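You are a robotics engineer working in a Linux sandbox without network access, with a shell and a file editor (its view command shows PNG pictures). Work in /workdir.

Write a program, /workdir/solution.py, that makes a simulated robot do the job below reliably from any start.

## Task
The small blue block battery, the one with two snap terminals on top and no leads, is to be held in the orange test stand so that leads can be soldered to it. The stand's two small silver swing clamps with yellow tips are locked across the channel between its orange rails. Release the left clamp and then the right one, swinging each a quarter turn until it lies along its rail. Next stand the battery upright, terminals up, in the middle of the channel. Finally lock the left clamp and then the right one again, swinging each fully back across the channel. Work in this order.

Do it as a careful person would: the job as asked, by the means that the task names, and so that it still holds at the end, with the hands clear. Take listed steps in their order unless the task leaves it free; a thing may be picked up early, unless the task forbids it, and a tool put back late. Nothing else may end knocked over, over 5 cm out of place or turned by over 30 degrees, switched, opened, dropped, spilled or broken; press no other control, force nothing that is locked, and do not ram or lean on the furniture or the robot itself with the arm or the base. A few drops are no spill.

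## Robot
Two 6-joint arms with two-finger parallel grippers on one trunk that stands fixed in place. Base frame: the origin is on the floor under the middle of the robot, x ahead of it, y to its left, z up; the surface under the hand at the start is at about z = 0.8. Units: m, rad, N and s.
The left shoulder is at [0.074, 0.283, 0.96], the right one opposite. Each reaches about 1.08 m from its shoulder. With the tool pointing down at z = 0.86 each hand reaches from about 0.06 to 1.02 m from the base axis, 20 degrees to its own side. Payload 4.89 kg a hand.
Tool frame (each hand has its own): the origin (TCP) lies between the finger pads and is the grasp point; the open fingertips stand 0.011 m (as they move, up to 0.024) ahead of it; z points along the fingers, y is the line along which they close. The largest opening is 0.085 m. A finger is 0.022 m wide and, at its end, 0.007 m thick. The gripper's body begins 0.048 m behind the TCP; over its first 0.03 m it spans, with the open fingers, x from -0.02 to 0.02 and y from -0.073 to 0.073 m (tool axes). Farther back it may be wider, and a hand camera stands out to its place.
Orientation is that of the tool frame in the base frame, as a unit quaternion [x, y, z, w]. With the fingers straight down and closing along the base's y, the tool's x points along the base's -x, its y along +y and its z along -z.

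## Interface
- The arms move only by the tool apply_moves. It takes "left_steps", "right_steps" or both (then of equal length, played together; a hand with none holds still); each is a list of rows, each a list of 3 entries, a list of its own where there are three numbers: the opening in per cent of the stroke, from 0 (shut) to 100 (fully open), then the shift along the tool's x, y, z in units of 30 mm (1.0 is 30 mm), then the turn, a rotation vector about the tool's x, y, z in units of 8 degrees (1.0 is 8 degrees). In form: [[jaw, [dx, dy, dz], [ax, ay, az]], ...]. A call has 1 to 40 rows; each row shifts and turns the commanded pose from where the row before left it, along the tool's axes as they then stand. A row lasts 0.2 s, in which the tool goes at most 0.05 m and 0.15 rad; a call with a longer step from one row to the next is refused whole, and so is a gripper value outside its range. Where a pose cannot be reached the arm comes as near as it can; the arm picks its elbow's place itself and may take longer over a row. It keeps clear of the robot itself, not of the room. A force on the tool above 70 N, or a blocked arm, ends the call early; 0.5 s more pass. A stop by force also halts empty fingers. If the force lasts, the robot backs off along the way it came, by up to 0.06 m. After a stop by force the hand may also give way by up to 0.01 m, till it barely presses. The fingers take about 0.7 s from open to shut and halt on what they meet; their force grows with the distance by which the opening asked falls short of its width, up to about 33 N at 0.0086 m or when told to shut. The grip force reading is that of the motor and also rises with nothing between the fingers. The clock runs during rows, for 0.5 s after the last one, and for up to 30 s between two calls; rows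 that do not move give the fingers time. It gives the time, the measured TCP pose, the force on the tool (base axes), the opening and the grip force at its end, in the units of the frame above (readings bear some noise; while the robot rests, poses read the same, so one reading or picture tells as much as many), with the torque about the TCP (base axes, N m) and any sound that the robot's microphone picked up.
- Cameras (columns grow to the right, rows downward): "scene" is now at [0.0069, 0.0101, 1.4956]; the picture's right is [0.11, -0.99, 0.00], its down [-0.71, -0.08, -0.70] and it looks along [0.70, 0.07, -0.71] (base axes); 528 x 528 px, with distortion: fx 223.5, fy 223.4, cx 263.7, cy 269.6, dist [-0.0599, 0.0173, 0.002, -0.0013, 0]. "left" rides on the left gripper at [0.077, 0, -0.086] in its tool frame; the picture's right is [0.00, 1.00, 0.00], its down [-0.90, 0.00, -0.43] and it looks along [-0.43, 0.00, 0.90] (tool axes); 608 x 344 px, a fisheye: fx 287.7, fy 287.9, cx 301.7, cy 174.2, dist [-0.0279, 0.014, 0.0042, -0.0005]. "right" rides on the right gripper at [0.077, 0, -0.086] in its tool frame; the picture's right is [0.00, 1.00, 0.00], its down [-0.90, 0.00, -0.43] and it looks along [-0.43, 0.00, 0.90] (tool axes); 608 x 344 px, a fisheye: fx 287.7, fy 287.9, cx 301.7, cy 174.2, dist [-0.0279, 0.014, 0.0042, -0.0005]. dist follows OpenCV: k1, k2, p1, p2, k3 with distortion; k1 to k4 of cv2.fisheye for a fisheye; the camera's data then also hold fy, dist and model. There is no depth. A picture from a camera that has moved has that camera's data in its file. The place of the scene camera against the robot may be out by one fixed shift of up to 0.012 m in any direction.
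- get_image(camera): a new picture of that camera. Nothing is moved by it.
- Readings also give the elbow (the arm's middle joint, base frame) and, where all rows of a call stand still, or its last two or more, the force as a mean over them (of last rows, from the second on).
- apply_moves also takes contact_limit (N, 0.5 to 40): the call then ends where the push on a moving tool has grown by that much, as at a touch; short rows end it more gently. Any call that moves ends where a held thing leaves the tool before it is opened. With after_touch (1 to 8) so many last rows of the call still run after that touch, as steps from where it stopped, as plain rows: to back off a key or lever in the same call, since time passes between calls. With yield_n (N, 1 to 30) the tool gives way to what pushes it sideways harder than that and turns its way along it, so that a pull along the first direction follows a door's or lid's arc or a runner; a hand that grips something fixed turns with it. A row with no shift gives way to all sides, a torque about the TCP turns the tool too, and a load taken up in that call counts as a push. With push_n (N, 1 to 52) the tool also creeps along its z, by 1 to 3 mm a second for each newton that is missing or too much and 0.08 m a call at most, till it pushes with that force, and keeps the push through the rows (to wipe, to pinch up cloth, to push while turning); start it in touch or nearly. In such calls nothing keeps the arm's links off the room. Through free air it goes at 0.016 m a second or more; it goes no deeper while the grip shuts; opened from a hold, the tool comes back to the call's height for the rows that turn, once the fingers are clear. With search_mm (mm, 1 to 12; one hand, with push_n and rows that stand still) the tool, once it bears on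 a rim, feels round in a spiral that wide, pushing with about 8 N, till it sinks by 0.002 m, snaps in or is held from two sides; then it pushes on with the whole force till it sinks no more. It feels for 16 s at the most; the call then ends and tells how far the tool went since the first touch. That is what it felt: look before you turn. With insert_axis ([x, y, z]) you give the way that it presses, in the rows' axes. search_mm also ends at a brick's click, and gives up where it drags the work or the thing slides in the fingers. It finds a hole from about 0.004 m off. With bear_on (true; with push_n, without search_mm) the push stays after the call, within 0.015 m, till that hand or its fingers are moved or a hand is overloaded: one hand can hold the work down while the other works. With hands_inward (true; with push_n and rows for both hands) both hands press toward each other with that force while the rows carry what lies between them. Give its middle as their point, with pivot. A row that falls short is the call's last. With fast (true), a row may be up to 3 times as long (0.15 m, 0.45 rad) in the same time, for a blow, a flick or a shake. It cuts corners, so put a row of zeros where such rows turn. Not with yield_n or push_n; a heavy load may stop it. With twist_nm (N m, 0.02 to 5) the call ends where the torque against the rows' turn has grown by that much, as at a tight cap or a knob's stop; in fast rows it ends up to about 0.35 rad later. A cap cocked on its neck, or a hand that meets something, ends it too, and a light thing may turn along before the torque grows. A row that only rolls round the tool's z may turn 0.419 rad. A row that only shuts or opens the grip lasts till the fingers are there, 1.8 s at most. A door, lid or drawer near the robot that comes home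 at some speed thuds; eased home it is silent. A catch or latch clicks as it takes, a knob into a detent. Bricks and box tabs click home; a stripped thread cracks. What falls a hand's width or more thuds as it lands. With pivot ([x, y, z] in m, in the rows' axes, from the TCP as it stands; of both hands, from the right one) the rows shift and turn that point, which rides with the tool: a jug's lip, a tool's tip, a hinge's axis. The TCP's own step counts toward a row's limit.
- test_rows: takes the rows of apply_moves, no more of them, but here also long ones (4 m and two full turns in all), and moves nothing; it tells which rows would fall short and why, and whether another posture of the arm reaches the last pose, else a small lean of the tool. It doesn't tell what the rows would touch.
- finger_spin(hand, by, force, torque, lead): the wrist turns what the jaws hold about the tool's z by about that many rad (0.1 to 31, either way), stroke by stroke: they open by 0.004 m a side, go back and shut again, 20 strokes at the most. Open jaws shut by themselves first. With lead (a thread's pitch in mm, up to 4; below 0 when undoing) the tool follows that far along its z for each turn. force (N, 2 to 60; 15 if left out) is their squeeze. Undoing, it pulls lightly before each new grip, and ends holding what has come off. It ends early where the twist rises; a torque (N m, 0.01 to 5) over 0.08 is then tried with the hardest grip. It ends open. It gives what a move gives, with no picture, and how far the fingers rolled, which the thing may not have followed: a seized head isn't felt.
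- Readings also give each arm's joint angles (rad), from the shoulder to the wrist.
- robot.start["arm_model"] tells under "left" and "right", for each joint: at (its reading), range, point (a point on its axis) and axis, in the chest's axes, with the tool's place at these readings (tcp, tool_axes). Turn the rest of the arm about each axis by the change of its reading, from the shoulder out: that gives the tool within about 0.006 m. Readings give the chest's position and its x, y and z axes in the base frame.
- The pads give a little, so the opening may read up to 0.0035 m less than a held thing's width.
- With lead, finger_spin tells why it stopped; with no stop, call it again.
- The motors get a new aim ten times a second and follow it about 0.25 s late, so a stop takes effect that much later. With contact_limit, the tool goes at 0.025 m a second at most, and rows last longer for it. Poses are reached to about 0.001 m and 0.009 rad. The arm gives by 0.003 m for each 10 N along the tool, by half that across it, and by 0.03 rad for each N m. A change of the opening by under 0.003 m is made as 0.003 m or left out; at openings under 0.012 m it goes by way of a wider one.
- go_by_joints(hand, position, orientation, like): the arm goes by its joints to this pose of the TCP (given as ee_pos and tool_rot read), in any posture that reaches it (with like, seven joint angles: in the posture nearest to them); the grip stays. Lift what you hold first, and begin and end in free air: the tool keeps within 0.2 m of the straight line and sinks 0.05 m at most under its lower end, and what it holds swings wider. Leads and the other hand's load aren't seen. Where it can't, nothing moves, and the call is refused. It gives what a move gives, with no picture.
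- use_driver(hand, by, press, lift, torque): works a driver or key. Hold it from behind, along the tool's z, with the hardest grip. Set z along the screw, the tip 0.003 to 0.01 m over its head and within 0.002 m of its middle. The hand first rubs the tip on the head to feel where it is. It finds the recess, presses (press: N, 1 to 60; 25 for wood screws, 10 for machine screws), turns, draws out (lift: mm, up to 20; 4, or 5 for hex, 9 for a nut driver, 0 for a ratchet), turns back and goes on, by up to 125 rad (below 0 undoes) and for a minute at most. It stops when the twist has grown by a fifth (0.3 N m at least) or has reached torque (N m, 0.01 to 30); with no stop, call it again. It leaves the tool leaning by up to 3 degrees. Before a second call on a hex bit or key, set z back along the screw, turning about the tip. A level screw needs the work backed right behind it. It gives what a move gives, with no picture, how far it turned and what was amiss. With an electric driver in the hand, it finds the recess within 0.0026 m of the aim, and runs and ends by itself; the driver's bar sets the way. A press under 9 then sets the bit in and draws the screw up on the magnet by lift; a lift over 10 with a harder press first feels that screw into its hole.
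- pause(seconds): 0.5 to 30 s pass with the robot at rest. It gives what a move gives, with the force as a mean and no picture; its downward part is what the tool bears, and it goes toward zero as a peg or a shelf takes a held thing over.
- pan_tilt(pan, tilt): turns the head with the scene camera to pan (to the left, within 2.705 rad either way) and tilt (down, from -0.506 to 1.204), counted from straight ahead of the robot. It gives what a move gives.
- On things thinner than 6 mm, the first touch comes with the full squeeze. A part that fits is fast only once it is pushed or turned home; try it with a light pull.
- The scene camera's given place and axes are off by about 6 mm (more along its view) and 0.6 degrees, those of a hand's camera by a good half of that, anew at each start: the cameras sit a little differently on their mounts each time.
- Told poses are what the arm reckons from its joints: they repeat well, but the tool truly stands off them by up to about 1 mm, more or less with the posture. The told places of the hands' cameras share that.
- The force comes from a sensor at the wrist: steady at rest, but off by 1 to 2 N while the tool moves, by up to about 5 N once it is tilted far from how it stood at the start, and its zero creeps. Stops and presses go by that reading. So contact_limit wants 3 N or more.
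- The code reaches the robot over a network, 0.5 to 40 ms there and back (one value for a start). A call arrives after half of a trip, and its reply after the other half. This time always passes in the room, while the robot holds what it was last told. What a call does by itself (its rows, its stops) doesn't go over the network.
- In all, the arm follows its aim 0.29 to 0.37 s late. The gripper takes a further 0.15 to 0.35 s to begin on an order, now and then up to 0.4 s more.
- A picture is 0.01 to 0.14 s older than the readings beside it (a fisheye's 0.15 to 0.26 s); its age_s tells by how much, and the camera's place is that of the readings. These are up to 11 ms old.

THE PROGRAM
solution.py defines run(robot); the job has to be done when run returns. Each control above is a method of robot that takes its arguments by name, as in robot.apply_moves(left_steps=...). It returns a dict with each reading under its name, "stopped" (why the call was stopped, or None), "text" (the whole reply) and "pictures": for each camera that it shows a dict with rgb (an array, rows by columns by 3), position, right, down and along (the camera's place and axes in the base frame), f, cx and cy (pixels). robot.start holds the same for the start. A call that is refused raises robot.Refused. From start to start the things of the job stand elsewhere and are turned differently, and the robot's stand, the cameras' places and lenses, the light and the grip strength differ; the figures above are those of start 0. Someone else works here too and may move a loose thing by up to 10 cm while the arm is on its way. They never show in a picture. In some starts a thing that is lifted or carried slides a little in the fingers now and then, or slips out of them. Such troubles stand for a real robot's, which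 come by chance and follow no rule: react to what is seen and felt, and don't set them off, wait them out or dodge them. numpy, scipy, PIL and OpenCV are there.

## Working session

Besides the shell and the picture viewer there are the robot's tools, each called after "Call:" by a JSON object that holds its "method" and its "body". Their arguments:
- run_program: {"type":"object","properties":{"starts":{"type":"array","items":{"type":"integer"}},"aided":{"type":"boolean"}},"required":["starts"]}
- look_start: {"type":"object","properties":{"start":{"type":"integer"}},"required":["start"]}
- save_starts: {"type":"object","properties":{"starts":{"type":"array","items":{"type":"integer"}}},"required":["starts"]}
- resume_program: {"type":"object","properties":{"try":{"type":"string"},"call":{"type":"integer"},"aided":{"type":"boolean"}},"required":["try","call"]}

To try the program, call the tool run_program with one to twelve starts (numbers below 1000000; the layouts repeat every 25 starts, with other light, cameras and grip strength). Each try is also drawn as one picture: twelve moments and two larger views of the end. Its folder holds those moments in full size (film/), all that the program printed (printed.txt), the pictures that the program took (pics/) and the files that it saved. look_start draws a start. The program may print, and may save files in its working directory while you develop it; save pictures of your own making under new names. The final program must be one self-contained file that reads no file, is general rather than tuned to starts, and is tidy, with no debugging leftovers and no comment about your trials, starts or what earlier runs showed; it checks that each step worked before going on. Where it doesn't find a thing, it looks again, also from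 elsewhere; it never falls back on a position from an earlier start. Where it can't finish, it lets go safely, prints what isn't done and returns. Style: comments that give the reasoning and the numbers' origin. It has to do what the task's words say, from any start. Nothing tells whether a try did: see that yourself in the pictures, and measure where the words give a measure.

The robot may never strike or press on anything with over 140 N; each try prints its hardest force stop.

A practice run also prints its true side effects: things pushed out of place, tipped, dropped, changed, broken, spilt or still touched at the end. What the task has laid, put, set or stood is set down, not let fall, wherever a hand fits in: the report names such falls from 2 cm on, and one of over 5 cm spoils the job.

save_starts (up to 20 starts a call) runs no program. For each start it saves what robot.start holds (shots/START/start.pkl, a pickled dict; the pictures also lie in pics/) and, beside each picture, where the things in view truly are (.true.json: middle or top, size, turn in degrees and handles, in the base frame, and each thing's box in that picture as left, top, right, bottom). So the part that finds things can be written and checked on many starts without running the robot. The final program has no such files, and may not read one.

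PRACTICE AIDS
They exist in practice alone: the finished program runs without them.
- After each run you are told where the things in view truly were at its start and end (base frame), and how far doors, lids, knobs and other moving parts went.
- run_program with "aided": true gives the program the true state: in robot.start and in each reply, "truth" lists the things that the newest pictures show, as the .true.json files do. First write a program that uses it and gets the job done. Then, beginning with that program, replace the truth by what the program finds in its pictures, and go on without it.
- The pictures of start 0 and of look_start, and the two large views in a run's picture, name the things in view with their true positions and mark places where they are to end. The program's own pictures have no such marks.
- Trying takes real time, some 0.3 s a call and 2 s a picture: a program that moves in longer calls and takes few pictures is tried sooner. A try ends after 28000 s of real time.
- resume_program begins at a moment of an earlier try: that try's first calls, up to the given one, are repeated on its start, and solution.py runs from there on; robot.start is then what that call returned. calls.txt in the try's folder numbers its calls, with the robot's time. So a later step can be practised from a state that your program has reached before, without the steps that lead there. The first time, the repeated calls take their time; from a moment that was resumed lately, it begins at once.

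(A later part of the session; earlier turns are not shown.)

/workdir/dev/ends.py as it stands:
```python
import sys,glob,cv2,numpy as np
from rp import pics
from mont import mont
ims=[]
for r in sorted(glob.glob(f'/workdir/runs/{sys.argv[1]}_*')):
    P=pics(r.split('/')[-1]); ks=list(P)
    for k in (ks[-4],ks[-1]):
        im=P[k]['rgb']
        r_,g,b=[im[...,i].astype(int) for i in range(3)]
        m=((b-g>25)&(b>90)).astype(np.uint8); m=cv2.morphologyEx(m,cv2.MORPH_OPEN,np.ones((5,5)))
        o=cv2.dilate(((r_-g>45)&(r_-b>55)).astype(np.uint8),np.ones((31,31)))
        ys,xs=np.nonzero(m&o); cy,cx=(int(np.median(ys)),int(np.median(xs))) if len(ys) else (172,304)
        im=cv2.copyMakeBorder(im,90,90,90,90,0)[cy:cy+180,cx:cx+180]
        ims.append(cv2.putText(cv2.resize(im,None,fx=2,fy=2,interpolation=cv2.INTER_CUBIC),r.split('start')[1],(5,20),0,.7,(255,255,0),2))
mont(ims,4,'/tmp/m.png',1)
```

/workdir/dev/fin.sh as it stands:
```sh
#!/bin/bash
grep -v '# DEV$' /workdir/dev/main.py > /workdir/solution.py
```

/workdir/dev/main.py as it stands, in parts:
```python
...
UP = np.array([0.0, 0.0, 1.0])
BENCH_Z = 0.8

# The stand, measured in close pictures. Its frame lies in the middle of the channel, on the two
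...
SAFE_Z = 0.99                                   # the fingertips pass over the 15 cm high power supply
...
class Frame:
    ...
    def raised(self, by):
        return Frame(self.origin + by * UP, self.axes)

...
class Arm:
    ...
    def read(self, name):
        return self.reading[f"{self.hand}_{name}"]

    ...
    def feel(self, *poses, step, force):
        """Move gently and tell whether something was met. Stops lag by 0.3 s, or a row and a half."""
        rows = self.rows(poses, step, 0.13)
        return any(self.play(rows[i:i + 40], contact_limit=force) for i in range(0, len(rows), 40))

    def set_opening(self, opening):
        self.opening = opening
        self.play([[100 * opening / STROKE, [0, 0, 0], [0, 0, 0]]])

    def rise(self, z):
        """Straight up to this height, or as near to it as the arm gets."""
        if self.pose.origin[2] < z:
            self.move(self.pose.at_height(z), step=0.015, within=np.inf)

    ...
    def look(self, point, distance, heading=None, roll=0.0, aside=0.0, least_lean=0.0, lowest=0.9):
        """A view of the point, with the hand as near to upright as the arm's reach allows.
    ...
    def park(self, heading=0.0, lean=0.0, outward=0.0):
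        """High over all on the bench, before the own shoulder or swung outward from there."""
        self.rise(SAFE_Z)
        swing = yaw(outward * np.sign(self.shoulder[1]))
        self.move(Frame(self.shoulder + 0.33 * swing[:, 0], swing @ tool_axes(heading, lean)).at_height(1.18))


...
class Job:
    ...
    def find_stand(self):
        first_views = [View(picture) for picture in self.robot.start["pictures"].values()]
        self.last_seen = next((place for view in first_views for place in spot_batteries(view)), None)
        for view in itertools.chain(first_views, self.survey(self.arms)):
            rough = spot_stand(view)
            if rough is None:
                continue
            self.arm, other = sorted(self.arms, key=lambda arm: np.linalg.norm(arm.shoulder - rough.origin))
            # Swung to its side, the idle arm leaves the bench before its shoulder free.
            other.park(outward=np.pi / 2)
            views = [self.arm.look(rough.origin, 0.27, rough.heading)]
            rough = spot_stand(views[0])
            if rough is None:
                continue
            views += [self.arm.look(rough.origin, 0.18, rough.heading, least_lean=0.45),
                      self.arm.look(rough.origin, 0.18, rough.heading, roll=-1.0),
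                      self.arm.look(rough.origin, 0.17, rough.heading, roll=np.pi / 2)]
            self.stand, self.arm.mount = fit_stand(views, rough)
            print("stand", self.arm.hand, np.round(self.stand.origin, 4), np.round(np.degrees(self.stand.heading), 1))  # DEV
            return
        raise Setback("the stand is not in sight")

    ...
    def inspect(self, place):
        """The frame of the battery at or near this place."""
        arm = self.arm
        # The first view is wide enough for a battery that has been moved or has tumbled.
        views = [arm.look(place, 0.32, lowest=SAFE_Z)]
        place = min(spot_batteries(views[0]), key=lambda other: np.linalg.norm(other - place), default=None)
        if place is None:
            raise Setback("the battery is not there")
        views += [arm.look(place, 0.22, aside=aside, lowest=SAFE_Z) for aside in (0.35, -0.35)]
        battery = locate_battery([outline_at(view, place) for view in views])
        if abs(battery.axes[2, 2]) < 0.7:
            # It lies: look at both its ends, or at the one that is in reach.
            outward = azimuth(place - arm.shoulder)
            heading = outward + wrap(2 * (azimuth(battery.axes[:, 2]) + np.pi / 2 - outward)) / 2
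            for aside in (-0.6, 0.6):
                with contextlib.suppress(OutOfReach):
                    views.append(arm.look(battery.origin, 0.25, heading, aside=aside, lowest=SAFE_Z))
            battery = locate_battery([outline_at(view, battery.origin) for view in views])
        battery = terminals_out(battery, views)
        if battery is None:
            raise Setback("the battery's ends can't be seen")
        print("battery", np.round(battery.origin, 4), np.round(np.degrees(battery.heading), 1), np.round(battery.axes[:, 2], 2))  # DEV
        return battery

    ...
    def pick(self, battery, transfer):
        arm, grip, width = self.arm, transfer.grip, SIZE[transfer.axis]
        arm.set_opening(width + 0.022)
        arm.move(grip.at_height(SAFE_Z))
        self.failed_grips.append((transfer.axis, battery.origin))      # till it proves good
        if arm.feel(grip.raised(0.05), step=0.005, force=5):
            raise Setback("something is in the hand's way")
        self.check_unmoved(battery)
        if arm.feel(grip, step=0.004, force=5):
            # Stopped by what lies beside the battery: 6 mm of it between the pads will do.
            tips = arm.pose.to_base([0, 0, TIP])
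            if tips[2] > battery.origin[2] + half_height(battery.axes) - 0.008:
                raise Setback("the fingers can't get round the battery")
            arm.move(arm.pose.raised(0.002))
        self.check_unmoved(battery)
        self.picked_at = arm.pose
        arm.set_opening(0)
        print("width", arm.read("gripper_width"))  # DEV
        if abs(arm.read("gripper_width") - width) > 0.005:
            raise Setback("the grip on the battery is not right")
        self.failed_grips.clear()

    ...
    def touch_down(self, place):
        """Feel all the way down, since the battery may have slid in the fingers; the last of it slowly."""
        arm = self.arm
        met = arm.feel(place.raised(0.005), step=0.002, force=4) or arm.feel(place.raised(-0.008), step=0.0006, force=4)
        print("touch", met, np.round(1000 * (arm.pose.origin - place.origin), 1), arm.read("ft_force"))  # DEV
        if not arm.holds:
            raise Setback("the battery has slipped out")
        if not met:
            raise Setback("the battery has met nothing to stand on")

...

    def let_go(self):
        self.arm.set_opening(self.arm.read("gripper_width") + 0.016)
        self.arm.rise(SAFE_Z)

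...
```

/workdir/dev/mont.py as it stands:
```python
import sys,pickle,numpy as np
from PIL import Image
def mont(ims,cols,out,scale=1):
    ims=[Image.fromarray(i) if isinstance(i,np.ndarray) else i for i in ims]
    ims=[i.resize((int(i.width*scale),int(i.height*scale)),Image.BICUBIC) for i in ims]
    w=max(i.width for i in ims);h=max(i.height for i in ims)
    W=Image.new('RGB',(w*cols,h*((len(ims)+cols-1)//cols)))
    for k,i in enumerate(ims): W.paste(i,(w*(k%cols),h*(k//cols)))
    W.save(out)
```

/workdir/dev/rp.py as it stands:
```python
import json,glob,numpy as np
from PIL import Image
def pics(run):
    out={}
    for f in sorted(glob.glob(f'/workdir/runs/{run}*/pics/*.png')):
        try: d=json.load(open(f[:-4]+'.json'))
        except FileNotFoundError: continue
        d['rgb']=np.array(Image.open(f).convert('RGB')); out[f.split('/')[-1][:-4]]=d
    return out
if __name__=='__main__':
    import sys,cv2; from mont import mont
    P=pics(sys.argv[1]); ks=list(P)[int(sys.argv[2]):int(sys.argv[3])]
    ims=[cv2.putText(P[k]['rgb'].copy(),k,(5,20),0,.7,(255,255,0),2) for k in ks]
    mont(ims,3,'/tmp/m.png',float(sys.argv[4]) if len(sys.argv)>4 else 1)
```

View /tmp/m.png

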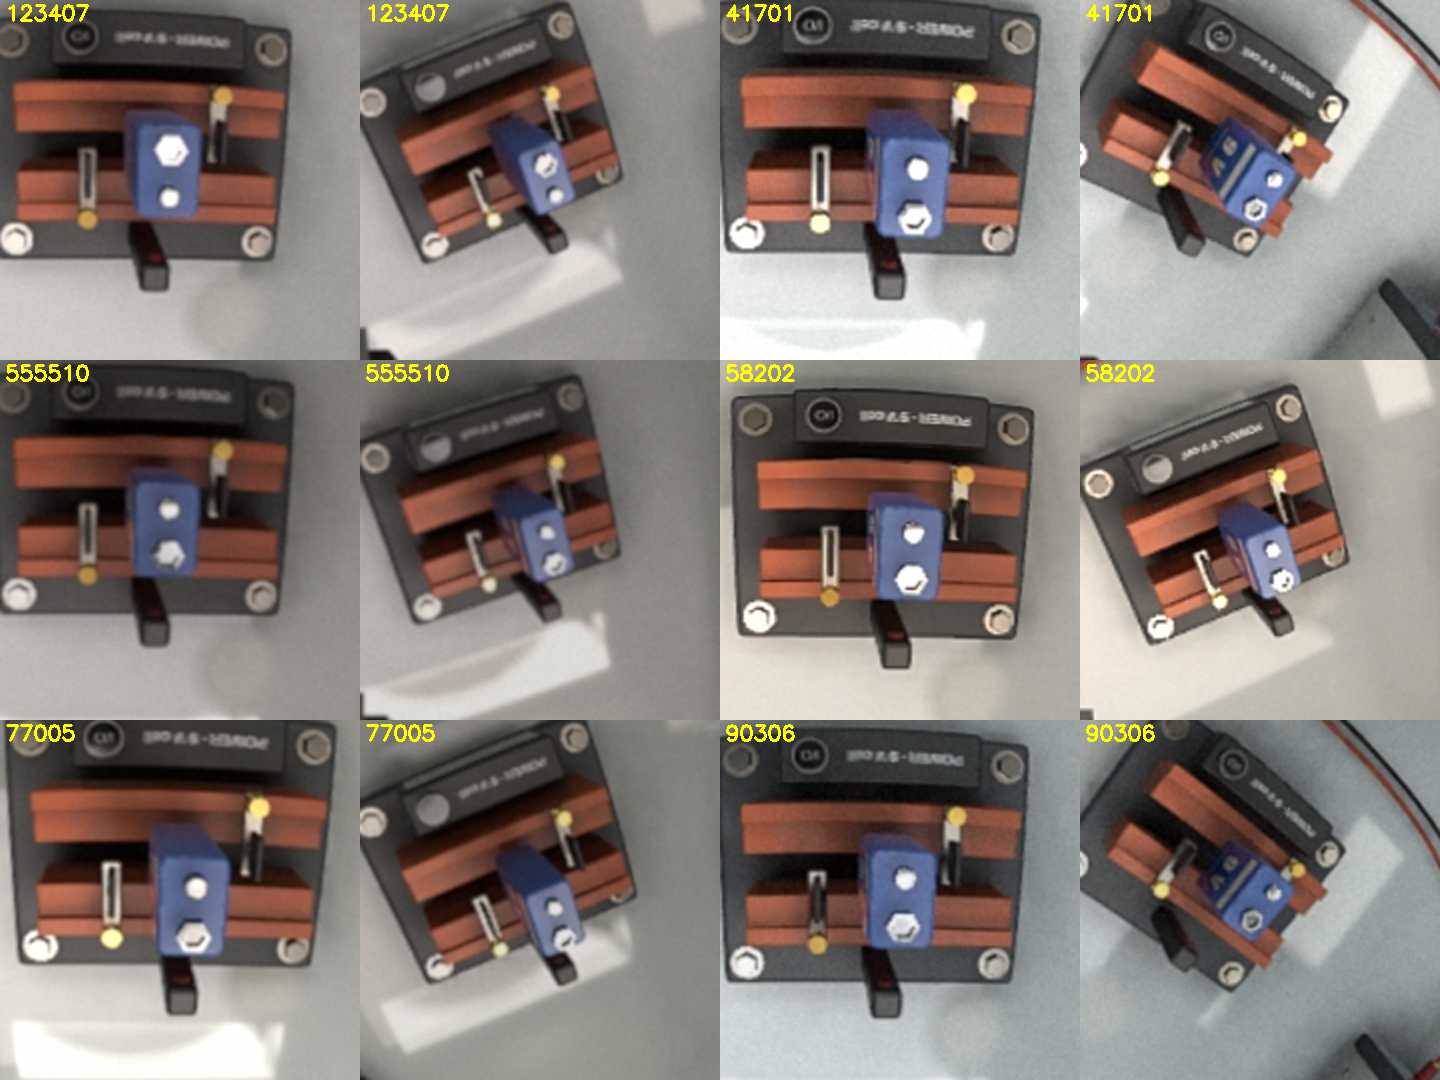

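```bash
cd /workdir/dev; cp ../solution.py /tmp/prev_solution.py; python - <<'E'
s=open('main.py').read()
def rep(a,b):
    global s
    assert s.count(a)==1,(s.count(a),a)
    s=s.replace(a,b)
rep("BENCH_Z = 0.8\n","BENCH_Z = 0.8                                   # from the robot's data\n")
rep('''        """High over all on the bench, before the own shoulder or swung outward from there."""
        self.rise(SAFE_Z)
''','''        """High over all on the bench, before the own shoulder or swung outward from there."""
        self.rise(SAFE_Z)
        # The tallest thing near the work, a spray bottle, ends about 0.27 m over the bench.
''')
rep("""            views = [self.arm.look(rough.origin, 0.27, rough.heading)]
""","""            # The first view allows for a rough place that is centimetres out; at 18 cm a pixel is 0.6 mm.
            views = [self.arm.look(rough.origin, 0.27, rough.heading)]
""")
rep("""        views += [arm.look(place, 0.22, aside=aside, lowest=SAFE_Z) for aside in (0.35, -0.35)]
""","""        # There is no depth in a picture; two views 40 degrees apart give it to about a millimetre.
        views += [arm.look(place, 0.22, aside=aside, lowest=SAFE_Z) for aside in (0.35, -0.35)]
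""")
rep("""        arm.set_opening(width + 0.022)
""","""        # 11 mm a side are far more than the error of its place, and keep the hand slim among other things.
        arm.set_opening(width + 0.022)
""")
rep("""        if abs(arm.read("gripper_width") - width) > 0.005:
""","""        # The pads give by up to 3.5 mm; the battery's three widths are 9 mm apart or more.
        if abs(arm.read("gripper_width") - width) > 0.005:
""")
rep("""        met = arm.feel(place.raised(0.005), step=0.002, force=4) or""","""        # 4 N is twice what the force reading is off by while the tool moves.
        met = arm.feel(place.raised(0.005), step=0.002, force=4) or""")
rep("""    def let_go(self):
""","""    def let_go(self):
        # 8 mm a side free the pads without a finger reaching what stands beside the battery.
""")
open('main.py','w').write(s)
E
./fin.sh; cd ..; python - <<'E'
import ast
a,b=[ast.dump(ast.parse(open(f).read())) for f in ('/tmp/prev_solution.py','solution.py')]
print('same code:',a==b)
E
awk 'length>120{print FNR": "length}' solution.py; grep -n -i "DEV\|trial\|practice\|truth\|open(" solution.py
```

```text
same code: True
```

Call:
{"method": "run_program", "body": {"starts": [6114,7218,8320,9403,10521,11612,12708,13819,14923,16000]}}

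```text
start 6114: the program ran to its end; ended at 174 s after 118 calls; force stops 0; side effects: none; picture: runs/031_start6114/film.png
truly, at the start (base frame, m): block battery middle [0.539, 0.115, 0.824], turned -100.0 degrees; test stand channel top [0.83, 0.04, 0.84], turned -90.0 degrees; servo horn middle [0.651, 0.226, 0.84], turned to -31.0 degrees (shut -60.0, open 60.0); servo middle [0.645, 0.22, 0.819], turned -90.0 degrees; first motor bell middle [0.693, -0.241, 0.815], turned to -0.0 degrees (shut 0.0, open 360.0); motor lead middle [0.699, -0.218, 0.809]; motor lead middle [0.704, -0.221, 0.812]; motor lead middle [0.708, -0.23, 0.814]; first brushless motor middle [0.713, -0.24, 0.817], turned -85.0 degrees; servo lead middle [0.653, 0.146, 0.801]; tester power key middle [0.647, -0.014, 0.823], slid to -0.0 (shut 0.0, open 0.002); second motor bell middle [0.698, -0.306, 0.815], turned to -0.5 degrees (shut 0.0, open 360.0); second brushless motor middle [0.717, -0.3, 0.816], turned -71.0 degrees; servo plug middle [0.64, 0.083, 0.801], turned 180.0 degrees; throttle knob middle [0.667, 0.023, 0.829], turned to 0.0 degrees (shut 0.0, open 240.0); servo tester middle [0.66, 0.01, 0.815], turned -90.0 degrees
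truly, at the end (base frame, m): left stand clamp middle [0.819, 0.061, 0.848], turned to 90.0 degrees (shut 0.0, open 90.0); right stand clamp middle [0.841, 0.018, 0.848], turned to 90.0 degrees (shut 0.0, open 90.0); block battery middle [0.83, 0.041, 0.864], turned -180.0 degrees; test stand channel top [0.83, 0.04, 0.84], turned -90.0 degrees
truly, parts that move: servo horn turns from -60 (shut) to 60 (open) degrees: -31 at the start, -31 to -31 on the way, -31 at the end; first motor bell turns from 0 (shut) to 360 (open) degrees: -0 at the start, -0 to -0 on the way, -0 at the end; tester power key slides from 0 (shut) to 2 (open) mm: -0 at the start, -0 to -0 on the way, -0 at the end; second motor bell turns from 0 (shut) to 360 (open) degrees: -0.5 at the start, -0.5 to -0.5 on the way, -0.5 at the end; throttle knob turns from 0 (shut) to 240 (open) degrees: 0 at the start, 0 to 0 on the way, 0 at the end; voltage knob turns from 0 (shut) to 240 (open) degrees: 0 at the start, 0 to 0 on the way, 0 at the end; supply power key slides from 0 (shut) to 2 (open) mm: -0 at the start, -0 to -0 on the way, -0 at the end; supply output key slides from 0 (shut) to 2 (open) mm: -0 at the start, -0 to -0 on the way, -0 at the end
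Done: find the stand.
Done: release the left clamp.
Done: release the right clamp.
Done: stand the battery in the channel.
Done: lock the left clamp.
Done: lock the right clamp.
Done: see that the battery still stands.
The battery stands in the stand, both clamps locked.

start 7218: the program ran to its end; ended at 180 s after 118 calls; force stops 0; side effects: none; picture: runs/031_start7218/film.png
truly, at the start (base frame, m): block battery middle [0.59, -0.347, 0.824], turned 104.0 degrees; test stand channel top [0.98, -0.31, 0.84], turned -90.0 degrees; servo horn middle [0.801, -0.124, 0.84], turned to -31.0 degrees (shut -60.0, open 60.0); servo middle [0.795, -0.13, 0.819], turned -90.0 degrees
truly, at the end (base frame, m): block battery middle [0.98, -0.31, 0.864], turned 0.0 degrees; test stand channel top [0.98, -0.31, 0.84], turned -90.0 degrees
truly, parts that move: servo horn turns from -60 (shut) to 60 (open) degrees: -31 at the start, -31 to -31 on the way, -31 at the end; throttle knob turns from 0 (shut) to 240 (open) degrees: 0 at the start, 0 to 0 on the way, 0 at the end; tester power key slides from 0 (shut) to 2 (open) mm: -0 at the start, -0 to -0 on the way, -0 at the end; voltage knob turns from 0 (shut) to 240 (open) degrees: 0 at the start, 0 to 0 on the way, 0 at the end; first motor bell turns from 0 (shut) to 360 (open) degrees: -0 at the start, -0 to -0 on the way, -0 at the end; left stand clamp turns from 0 (shut) to 90 (open) degrees: 90 at the start, -0 to 90 on the way, 90 at the end; right stand clamp turns from 0 (shut) to 90 (open) degrees: 90 at the start, -0 to 90 on the way, 90 at the end; tachometer power key slides from 0 (shut) to 2 (open) mm: -0 at the start, -0 to -0 on the way, -0 at the end
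Done: find the stand.
Done: release the left clamp.
Done: release the right clamp.
Done: stand the battery in the channel.
Done: lock the left clamp.
Done: lock the right clamp.
Done: see that the battery still stands.
The battery stands in the stand, both clamps locked.

start 8320: the program ran to its end; ended at 193 s after 122 calls; force stops 0; side effects: none; picture: runs/031_start8320/film.png
truly, at the start (base frame, m): left stand clamp middle [0.969, 0.111, 0.848], turned to 90.0 degrees (shut 0.0, open 90.0); right stand clamp middle [0.991, 0.068, 0.848], turned to 90.0 degrees (shut 0.0, open 90.0); block battery middle [0.589, 0.189, 0.824], turned -26.0 degrees; test stand channel top [0.98, 0.09, 0.84], turned -90.0 degrees; servo horn middle [0.801, 0.276, 0.84], turned to -31.0 degrees (shut -60.0, open 60.0); servo middle [0.795, 0.27, 0.819], turned -90.0 degrees; first motor bell middle [0.843, -0.192, 0.815], turned to -0.0 degrees (shut 0.0, open 360.0); second motor bell middle [0.848, -0.256, 0.815], turned to -0.5 degrees (shut 0.0, open 360.0); motor lead middle [0.849, -0.168, 0.809]; motor lead middle [0.854, -0.171, 0.812]; first brushless motor middle [0.863, -0.19, 0.817], turned -85.0 degrees; third motor phase b bullet plug middle [0.804, -0.351, 0.805], turned 93.0 degrees; third motor bell middle [0.841, -0.314, 0.815], turned to -0.0 degrees (shut 0.0, open 360.0); servo lead middle [0.803, 0.196, 0.801]; second brushless motor middle [0.867, -0.25, 0.816], turned -71.0 degrees; third brushless motor middle [0.86, -0.312, 0.816], turned -85.0 degrees
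truly, at the end (base frame, m): left stand clamp middle [0.969, 0.111, 0.848], turned to 90.0 degrees (shut 0.0, open 90.0); right stand clamp middle [0.991, 0.068, 0.848], turned to 90.0 degrees (shut 0.0, open 90.0); block battery middle [0.979, 0.09, 0.864], turned -179.0 degrees; test stand channel top [0.98, 0.09, 0.84], turned -90.0 degrees
truly, parts that move: left stand clamp turns from 0 (shut) to 90 (open) degrees: 90 at the start, -0 to 90 on the way, 90 at the end; right stand clamp turns from 0 (shut) to 90 (open) degrees: 90 at the start, -0 to 90 on the way, 90 at the end; servo horn turns from -60 (shut) to 60 (open) degrees: -31 at the start, -31 to -31 on the way, -31 at the end; first motor bell turns from 0 (shut) to 360 (open) degrees: -0 at the start, -0 to -0 on the way, -0 at the end; second motor bell turns from 0 (shut) to 360 (open) degrees: -0.5 at the start, -0.5 to -0.5 on the way, -0.5 at the end; third motor bell turns from 0 (shut) to 360 (open) degrees: -0 at the start, -0 to -0 on the way, -0 at the end; throttle knob turns from 0 (shut) to 240 (open) degrees: 0 at the start, 0 to 0 on the way, 0 at the end; tester power key slides from 0 (shut) to 2 (open) mm: -0 at the start, -0 to -0 on the way, -0 at the end
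Done: find the stand.
Done: release the left clamp.
Done: release the right clamp.
Done: stand the battery in the channel.
Done: lock the left clamp.
Done: lock the right clamp.
Done: see that the battery still stands.
The battery stands in the stand, both clamps locked.

start 9403: the program ran to its end; ended at 178 s after 116 calls; force stops 0; side effects: none; picture: runs/031_start9403/film.png
truly, at the start (base frame, m): left stand clamp middle [0.412, -1.169, 0.848], turned to 90.0 degrees (shut 0.0, open 90.0); right stand clamp middle [0.368, -1.191, 0.848], turned to 90.0 degrees (shut 0.0, open 90.0); block battery middle [0.156, -0.795, 0.824], turned -13.0 degrees; test stand channel top [0.39, -1.18, 0.84], turned -180.0 degrees; tester power key middle [0.336, -0.997, 0.823], slid to -0.0 (shut 0.0, open 0.002); first motor bell middle [0.109, -1.043, 0.815], turned to -0.0 degrees (shut 0.0, open 360.0); motor lead middle [0.132, -1.049, 0.809]; motor lead middle [0.129, -1.054, 0.812]; motor lead middle [0.12, -1.058, 0.814]; first brushless motor middle [0.11, -1.063, 0.817], turned -175.0 degrees; second motor bell middle [0.044, -1.048, 0.815], turned to -0.5 degrees (shut 0.0, open 360.0); throttle knob middle [0.373, -1.017, 0.829], turned to 0.0 degrees (shut 0.0, open 240.0); servo tester middle [0.36, -1.01, 0.815], turned 180.0 degrees; third propeller nut middle [-0.016, -1.013, 0.813], turned -175.0 degrees; second brushless motor middle [0.05, -1.067, 0.816], turned -161.0 degrees; third propeller washer middle [-0.015, -1.021, 0.813], turned -173.0 degrees
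truly, at the end (base frame, m): left stand clamp middle [0.411, -1.169, 0.848], turned to 90.0 degrees (shut 0.0, open 90.0); right stand clamp middle [0.369, -1.191, 0.848], turned to 90.0 degrees (shut 0.0, open 90.0); block battery middle [0.39, -1.181, 0.864], turned -90.0 degrees; test stand channel top [0.39, -1.18, 0.84], turned -180.0 degrees
truly, parts that move: left stand clamp turns from 0 (shut) to 90 (open) degrees: 90 at the start, -0 to 90 on the way, 90 at the end; right stand clamp turns from 0 (shut) to 90 (open) degrees: 90 at the start, -0 to 90 on the way, 90 at the end; tester power key slides from 0 (shut) to 2 (open) mm: -0 at the start, -0 to -0 on the way, -0 at the end; first motor bell turns from 0 (shut) to 360 (open) degrees: -0 at the start, -0 to -0 on the way, -0 at the end; second motor bell turns from 0 (shut) to 360 (open) degrees: -0.5 at the start, -0.5 to -0.5 on the way, -0.5 at the end; throttle knob turns from 0 (shut) to 240 (open) degrees: 0 at the start, 0 to 0 on the way, 0 at the end; tachometer power key slides from 0 (shut) to 2 (open) mm: -0 at the start, -0 to -0 on the way, -0 at the end; servo horn turns from -60 (shut) to 60 (open) degrees: -31 at the start, -31 to -31 on the way, -31 at the end
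Done: find the stand.
Done: release the left clamp.
Done: release the right clamp.
Done: stand the battery in the channel.
Done: lock the left clamp.
Done: lock the right clamp.
Done: see that the battery still stands.
The battery stands in the stand, both clamps locked.

start 10521: the program ran to its end; ended at 190 s after 127 calls; force stops 0; side effects: none; picture: runs/031_start10521/film.png
truly, at the start (base frame, m): block battery middle [0.706, 0.564, 0.824], turned 94.0 degrees
truly, at the end (base frame, m): left stand clamp middle [0.748, 0.976, 0.848], turned to 90.0 degrees (shut 0.0, open 90.0); right stand clamp middle [0.793, 0.961, 0.848], turned to 90.0 degrees (shut 0.0, open 90.0); block battery middle [0.77, 0.968, 0.864], turned 45.0 degrees; test stand channel top [0.771, 0.969, 0.84], turned -45.0 degrees
truly, parts that move: throttle knob turns from 0 (shut) to 240 (open) degrees: 0 at the start, 0 to 0 on the way, 0 at the end; voltage knob turns from 0 (shut) to 240 (open) degrees: 0 at the start, 0 to 0 on the way, 0 at the end; tester power key slides from 0 (shut) to 2 (open) mm: -0 at the start, -0 to -0 on the way, -0 at the end; supply power key slides from 0 (shut) to 2 (open) mm: -0 at the start, -0 to -0 on the way, -0 at the end; servo horn turns from -60 (shut) to 60 (open) degrees: -31 at the start, -31 to -31 on the way, -31 at the end; supply output key slides from 0 (shut) to 2 (open) mm: -0 at the start, -0 to -0 on the way, -0 at the end; left stand clamp turns from 0 (shut) to 90 (open) degrees: 90 at the start, -0 to 90 on the way, 90 at the end; right stand clamp turns from 0 (shut) to 90 (open) degrees: 90 at the start, -0 to 90 on the way, 90 at the end
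Done: find the stand.
Done: release the left clamp.
Done: release the right clamp.
Done: stand the battery in the channel.
Done: lock the left clamp.
Done: lock the right clamp.
Done: see that the battery still stands.
The battery stands in the stand, both clamps locked.

start 11612: the program ran to its end; ended at 176 s after 129 calls; force stops 0; side effects: none; picture: runs/031_start11612/film.png
truly, at the start (base frame, m): left stand clamp middle [0.669, 0.111, 0.848], turned to 90.0 degrees (shut 0.0, open 90.0); right stand clamp middle [0.691, 0.068, 0.848], turned to 90.0 degrees (shut 0.0, open 90.0); block battery middle [0.286, -0.216, 0.824], turned 136.0 degrees; test stand channel top [0.68, 0.09, 0.84], turned -90.0 degrees; first brushless motor middle [0.563, -0.19, 0.817], turned -85.0 degrees; first motor bell middle [0.543, -0.191, 0.815], turned to -0.0 degrees (shut 0.0, open 360.0); motor lead middle [0.558, -0.18, 0.814]; motor lead middle [0.554, -0.171, 0.812]; motor lead middle [0.549, -0.168, 0.809]; second brushless motor middle [0.567, -0.25, 0.816], turned -71.0 degrees; first motor phase c bullet plug middle [0.546, -0.143, 0.803], turned 76.0 degrees; second motor bell middle [0.548, -0.256, 0.815], turned to -0.5 degrees (shut 0.0, open 360.0); supply power key middle [0.698, 0.347, 0.876], slid to -0.0 (shut 0.0, open 0.002); first motor phase b bullet plug middle [0.557, -0.117, 0.803], turned -42.0 degrees; first motor phase a bullet plug middle [0.547, -0.112, 0.803], turned -47.0 degrees; voltage knob middle [0.693, 0.288, 0.864], turned to 0.0 degrees (shut 0.0, open 240.0)
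truly, at the end (base frame, m): left stand clamp middle [0.669, 0.111, 0.848], turned to 90.0 degrees (shut 0.0, open 90.0); right stand clamp middle [0.691, 0.068, 0.848], turned to 90.0 degrees (shut 0.0, open 90.0); block battery middle [0.68, 0.092, 0.864], turned 0.0 degrees; test stand channel top [0.68, 0.09, 0.84], turned -90.0 degrees; servo horn middle [0.501, 0.276, 0.84], turned to -31.0 degrees (shut -60.0, open 60.0); servo middle [0.495, 0.27, 0.819], turned -90.0 degrees; supply power key middle [0.698, 0.347, 0.876], slid to -0.0 (shut 0.0, open 0.002); sponge middle [0.63, 0.51, 0.816]
truly, parts that move: left stand clamp turns from 0 (shut) to 90 (open) degrees: 90 at the start, -0 to 90 on the way, 90 at the end; right stand clamp turns from 0 (shut) to 90 (open) degrees: 90 at the start, -0 to 90 on the way, 90 at the end; first motor bell turns from 0 (shut) to 360 (open) degrees: -0 at the start, -0 to -0 on the way, -0 at the end; second motor bell turns from 0 (shut) to 360 (open) degrees: -0.5 at the start, -0.5 to -0.5 on the way, -0.5 at the end; supply power key slides from 0 (shut) to 2 (open) mm: -0 at the start, -0 to -0 on the way, -0 at the end; voltage knob turns from 0 (shut) to 240 (open) degrees: 0 at the start, 0 to 0 on the way, 0 at the end; servo horn turns from -60 (shut) to 60 (open) degrees: -31 at the start, -31 to -31 on the way, -31 at the end; supply output key slides from 0 (shut) to 2 (open) mm: -0 at the start, -0 to -0 on the way, -0 at the end
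Done: find the stand.
Done: release the left clamp.
Done: release the right clamp.
Done: stand the battery in the channel.
Done: lock the left clamp.
Done: lock the right clamp.
Done: see that the battery still stands.
The battery stands in the stand, both clamps locked.

start 12708: the program ran to its end; ended at 178 s after 116 calls; force stops 0; side effects: none; picture: runs/031_start12708/film.png
truly, at the start (base frame, m): left stand clamp middle [0.969, 0.111, 0.848], turned to 90.0 degrees (shut 0.0, open 90.0); block battery middle [0.744, -0.087, 0.824], turned 75.0 degrees; test stand channel top [0.98, 0.09, 0.84], turned -90.0 degrees; first motor bell middle [0.843, -0.192, 0.815], turned to -0.0 degrees (shut 0.0, open 360.0); servo horn middle [0.801, 0.276, 0.84], turned to -31.0 degrees (shut -60.0, open 60.0); motor lead middle [0.849, -0.168, 0.809]; second motor bell middle [0.848, -0.256, 0.815], turned to -0.5 degrees (shut 0.0, open 360.0); motor lead middle [0.854, -0.171, 0.812]; servo middle [0.795, 0.27, 0.819], turned -90.0 degrees; first brushless motor middle [0.863, -0.19, 0.817], turned -85.0 degrees; third motor bell middle [0.841, -0.314, 0.815], turned to -0.0 degrees (shut 0.0, open 360.0); second brushless motor middle [0.867, -0.25, 0.816], turned -71.0 degrees; third brushless motor middle [0.86, -0.312, 0.816], turned -85.0 degrees; servo lead middle [0.803, 0.196, 0.801]; fourth motor bell middle [0.851, -0.354, 0.814], turned to 0.1 degrees (shut 0.0, open 360.0); servo plug middle [0.79, 0.133, 0.801], turned 180.0 degrees
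truly, at the end (base frame, m): left stand clamp middle [0.969, 0.111, 0.848], turned to 90.0 degrees (shut 0.0, open 90.0); right stand clamp middle [0.991, 0.068, 0.848], turned to 90.0 degrees (shut 0.0, open 90.0); block battery middle [0.979, 0.09, 0.864], turned -179.0 degrees; test stand channel top [0.98, 0.09, 0.84], turned -90.0 degrees
truly, parts that move: left stand clamp turns from 0 (shut) to 90 (open) degrees: 90 at the start, -0 to 90 on the way, 90 at the end; first motor bell turns from 0 (shut) to 360 (open) degrees: -0 at the start, -0 to -0 on the way, -0 at the end; servo horn turns from -60 (shut) to 60 (open) degrees: -31 at the start, -31 to -31 on the way, -31 at the end; second motor bell turns from 0 (shut) to 360 (open) degrees: -0.5 at the start, -0.5 to -0.5 on the way, -0.5 at the end; third motor bell turns from 0 (shut) to 360 (open) degrees: -0 at the start, -0 to -0 on the way, -0 at the end; fourth motor bell turns from 0 (shut) to 360 (open) degrees: 0.1 at the start, 0.1 to 0.1 on the way, 0.1 at the end; tachometer power key slides from 0 (shut) to 2 (open) mm: -0 at the start, -0 to -0 on the way, -0 at the end; throttle knob turns from 0 (shut) to 240 (open) degrees: 0 at the start, 0 to 0 on the way, 0 at the end
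Done: find the stand.
Done: release the left clamp.
Done: release the right clamp.
Done: stand the battery in the channel.
Done: lock the left clamp.
Done: lock the right clamp.
Done: see that the battery still stands.
The battery stands in the stand, both clamps locked.

start 13819: the program ran to its end; ended at 177 s after 117 calls; force stops 0; side effects: none; picture: runs/031_start13819/film.png
truly, at the start (base frame, m): right stand clamp middle [0.941, 0.118, 0.848], turned to 90.0 degrees (shut 0.0, open 90.0); block battery middle [0.463, -0.004, 0.824], turned 141.0 degrees; test stand channel top [0.93, 0.14, 0.84], turned -90.0 degrees; servo horn middle [0.751, 0.326, 0.84], turned to -31.0 degrees (shut -60.0, open 60.0); third motor phase a bullet plug middle [0.75, -0.285, 0.803], turned 82.0 degrees; servo middle [0.745, 0.32, 0.819], turned -90.0 degrees; third motor phase b bullet plug middle [0.754, -0.301, 0.805], turned 93.0 degrees; first motor bell middle [0.793, -0.141, 0.815], turned to -0.0 degrees (shut 0.0, open 360.0); second motor bell middle [0.798, -0.206, 0.815], turned to -0.5 degrees (shut 0.0, open 360.0); third motor bell middle [0.791, -0.264, 0.815], turned to -0.0 degrees (shut 0.0, open 360.0); motor lead middle [0.799, -0.118, 0.809]; motor lead middle [0.804, -0.121, 0.812]; first brushless motor middle [0.813, -0.14, 0.817], turned -85.0 degrees; second brushless motor middle [0.817, -0.2, 0.816], turned -71.0 degrees; third brushless motor middle [0.81, -0.262, 0.816], turned -85.0 degrees; fourth motor bell middle [0.801, -0.304, 0.814], turned to 0.1 degrees (shut 0.0, open 360.0)
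truly, at the end (base frame, m): left stand clamp middle [0.919, 0.161, 0.848], turned to 90.0 degrees (shut 0.0, open 90.0); right stand clamp middle [0.941, 0.119, 0.848], turned to 90.0 degrees (shut 0.0, open 90.0); block battery middle [0.929, 0.14, 0.864], turned 180.0 degrees; test stand channel top [0.93, 0.14, 0.84], turned -90.0 degrees
truly, parts that move: right stand clamp turns from 0 (shut) to 90 (open) degrees: 90 at the start, -0 to 90 on the way, 90 at the end; servo horn turns from -60 (shut) to 60 (open) degrees: -31 at the start, -31 to -31 on the way, -31 at the end; first motor bell turns from 0 (shut) to 360 (open) degrees: -0 at the start, -0 to -0 on the way, -0 at the end; second motor bell turns from 0 (shut) to 360 (open) degrees: -0.5 at the start, -0.5 to -0.5 on the way, -0.5 at the end; third motor bell turns from 0 (shut) to 360 (open) degrees: -0 at the start, -0 to -0 on the way, -0 at the end; fourth motor bell turns from 0 (shut) to 360 (open) degrees: 0.1 at the start, 0.1 to 0.1 on the way, 0.1 at the end; supply power key slides from 0 (shut) to 2 (open) mm: -0 at the start, -0 to -0 on the way, -0 at the end; voltage knob turns from 0 (shut) to 240 (open) degrees: 0 at the start, 0 to 0 on the way, 0 at the end
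Done: find the stand.
Done: release the left clamp.
Done: release the right clamp.
Done: stand the battery in the channel.
Done: lock the left clamp.
Done: lock the right clamp.
Done: see that the battery still stands.
The battery stands in the stand, both clamps locked.

start 14923: the program ran to its end; ended at 180 s after 116 calls; force stops 0; side effects: none; picture: runs/031_start14923/film.png
truly, at the start (base frame, m): left stand clamp middle [0.719, -0.239, 0.848], turned to 90.0 degrees (shut 0.0, open 90.0); right stand clamp middle [0.741, -0.282, 0.848], turned to 90.0 degrees (shut 0.0, open 90.0); block battery middle [0.391, -0.526, 0.824], turned -83.0 degrees; test stand channel top [0.73, -0.26, 0.84], turned -90.0 degrees; servo horn middle [0.551, -0.074, 0.84], turned to -31.0 degrees (shut -60.0, open 60.0); servo middle [0.545, -0.08, 0.819], turned -90.0 degrees; supply power key middle [0.748, -0.003, 0.876], slid to -0.0 (shut 0.0, open 0.002); voltage knob middle [0.743, -0.062, 0.864], turned to 0.0 degrees (shut 0.0, open 240.0); servo lead middle [0.553, -0.154, 0.801]; supply output key middle [0.748, -0.003, 0.845], slid to -0.0 (shut 0.0, open 0.002); supply lead middle [0.651, -0.144, 0.805]; supply lead middle [0.657, -0.157, 0.805]; servo plug middle [0.54, -0.217, 0.801], turned 180.0 degrees; throttle knob middle [0.566, -0.277, 0.829], turned to 0.0 degrees (shut 0.0, open 240.0); sponge middle [0.68, 0.16, 0.816]; bench power supply middle [0.842, -0.04, 0.876], turned -90.0 degrees
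truly, at the end (base frame, m): left stand clamp middle [0.719, -0.239, 0.848], turned to 90.0 degrees (shut 0.0, open 90.0); right stand clamp middle [0.741, -0.282, 0.848], turned to 90.0 degrees (shut 0.0, open 90.0); block battery middle [0.73, -0.261, 0.864], turned 180.0 degrees; test stand channel top [0.73, -0.26, 0.84], turned -90.0 degrees; tester power key middle [0.547, -0.314, 0.823], slid to -0.0 (shut 0.0, open 0.002); throttle knob middle [0.566, -0.277, 0.829], turned to 0.0 degrees (shut 0.0, open 240.0); first propeller nut middle [0.566, -0.544, 0.813], turned -85.0 degrees; servo tester middle [0.56, -0.29, 0.815], turned -90.0 degrees; first propeller washer middle [0.571, -0.544, 0.813], turned -85.0 degrees; first motor phase a bullet plug middle [0.597, -0.462, 0.803], turned -47.0 degrees; first motor bell middle [0.593, -0.541, 0.815], turned to -0.0 degrees (shut 0.0, open 360.0); first motor phase c bullet plug middle [0.596, -0.493, 0.803], turned 76.0 degrees; motor lead middle [0.599, -0.518, 0.809]; motor lead middle [0.604, -0.521, 0.812]; first motor phase b bullet plug middle [0.607, -0.467, 0.803], turned -42.0 degrees; motor lead middle [0.608, -0.53, 0.814]
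truly, parts that move: left stand clamp turns from 0 (shut) to 90 (open) degrees: 90 at the start, -0 to 90 on the way, 90 at the end; right stand clamp turns from 0 (shut) to 90 (open) degrees: 90 at the start, -0 to 90 on the way, 90 at the end; servo horn turns from -60 (shut) to 60 (open) degrees: -31 at the start, -31 to -31 on the way, -31 at the end; supply power key slides from 0 (shut) to 2 (open) mm: -0 at the start, -0 to -0 on the way, -0 at the end; voltage knob turns from 0 (shut) to 240 (open) degrees: 0 at the start, 0 to 0 on the way, 0 at the end; supply output key slides from 0 (shut) to 2 (open) mm: -0 at the start, -0 to -0 on the way, -0 at the end; throttle knob turns from 0 (shut) to 240 (open) degrees: 0 at the start, 0 to 0 on the way, 0 at the end; first motor bell turns from 0 (shut) to 360 (open) degrees: -0 at the start, -0 to -0 on the way, -0 at the end
Done: find the stand.
Done: release the left clamp.
Done: release the right clamp.
Done: stand the battery in the channel.
Done: lock the left clamp.
Done: lock the right clamp.
Done: see that the battery still stands.
The battery stands in the stand, both clamps locked.

start 16000: the program ran to its end; ended at 175 s after 116 calls; force stops 0; side effects: none; picture: runs/031_start16000/film.png
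truly, at the start (base frame, m): left stand clamp middle [0.769, 0.211, 0.848], turned to 90.0 degrees (shut 0.0, open 90.0); block battery middle [0.344, 0.102, 0.824], turned 62.0 degrees; test stand channel top [0.78, 0.19, 0.84], turned -90.0 degrees; first motor bell middle [0.643, -0.091, 0.815], turned to -0.0 degrees (shut 0.0, open 360.0); first brushless motor middle [0.663, -0.09, 0.817], turned -85.0 degrees; motor lead middle [0.658, -0.08, 0.814]; motor lead middle [0.654, -0.071, 0.812]; motor lead middle [0.649, -0.068, 0.809]; second motor bell middle [0.648, -0.156, 0.815], turned to -0.5 degrees (shut 0.0, open 360.0); second brushless motor middle [0.667, -0.15, 0.816], turned -71.0 degrees; third motor bell middle [0.641, -0.214, 0.815], turned to -0.0 degrees (shut 0.0, open 360.0); motor lead middle [0.666, -0.171, 0.804]; third brushless motor middle [0.66, -0.212, 0.816], turned -85.0 degrees; first controller phase b bullet socket middle [0.703, -0.137, 0.803], turned -175.0 degrees; motor lead middle [0.645, -0.226, 0.808]; motor lead middle [0.643, -0.22, 0.804]
truly, at the end (base frame, m): left stand clamp middle [0.769, 0.211, 0.848], turned to 90.0 degrees (shut 0.0, open 90.0); right stand clamp middle [0.791, 0.168, 0.848], turned to 90.0 degrees (shut 0.0, open 90.0); block battery middle [0.78, 0.191, 0.864], turned 0.0 degrees; test stand channel top [0.78, 0.19, 0.84], turned -90.0 degrees; servo horn middle [0.601, 0.376, 0.84], turned to -31.0 degrees (shut -60.0, open 60.0); servo middle [0.595, 0.37, 0.819], turned -90.0 degrees
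truly, parts that move: left stand clamp turns from 0 (shut) to 90 (open) degrees: 90 at the start, -0 to 90 on the way, 90 at the end; first motor bell turns from 0 (shut) to 360 (open) degrees: -0 at the start, -0 to -0 on the way, -0 at the end; second motor bell turns from 0 (shut) to 360 (open) degrees: -0.5 at the start, -0.5 to -0.5 on the way, -0.5 at the end; third motor bell turns from 0 (shut) to 360 (open) degrees: -0 at the start, -0 to -0 on the way, -0 at the end; servo horn turns from -60 (shut) to 60 (open) degrees: -31 at the start, -31 to -31 on the way, -31 at the end; supply power key slides from 0 (shut) to 2 (open) mm: -0 at the start, -0 to -0 on the way, -0 at the end; voltage knob turns from 0 (shut) to 240 (open) degrees: 0 at the start, 0 to 0 on the way, 0 at the end; throttle knob turns from 0 (shut) to 240 (open) degrees: 0 at the start, 0 to 0 on the way, 0 at the end
Done: find the stand.
Done: release the left clamp.
Done: release the right clamp.
Done: stand the battery in the channel.
Done: lock the left clamp.
Done: lock the right clamp.
Done: see that the battery still stands.
The battery stands in the stand, both clamps locked.
```

```bash
cd /workdir/dev; python ends.py 031; python - <<'E'
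from PIL import Image
im=Image.open('/tmp/m.png'); im.resize((im.width*2//3,im.height*2//3),Image.LANCZOS).save('/tmp/m2.png')
E
cmp ../solution.py ../runs/031_start16000/solution.py && echo "solution.py is the file that was run"; grep -l "left the tool\|slipped out" ../runs/02[579]*/printed.txt ../runs/03[01]*/printed.txt
```

```text
solution.py is the file that was run
../runs/025_start222/printed.txt
../runs/027_start203/printed.txt
../runs/029_start308/printed.txt
../runs/029_start311/printed.txt
../runs/030_start555510/printed.txt
```

View /tmp/m2.png

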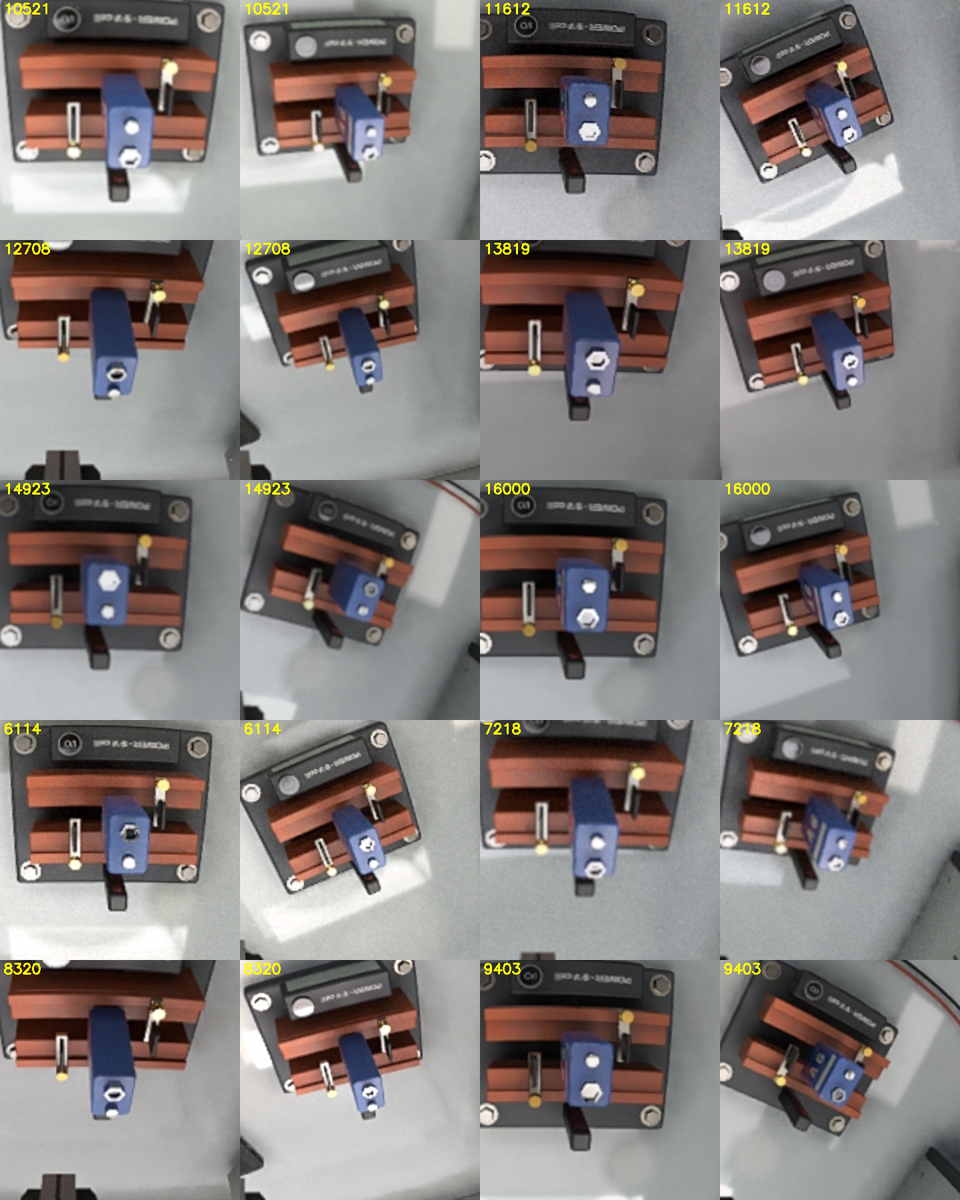

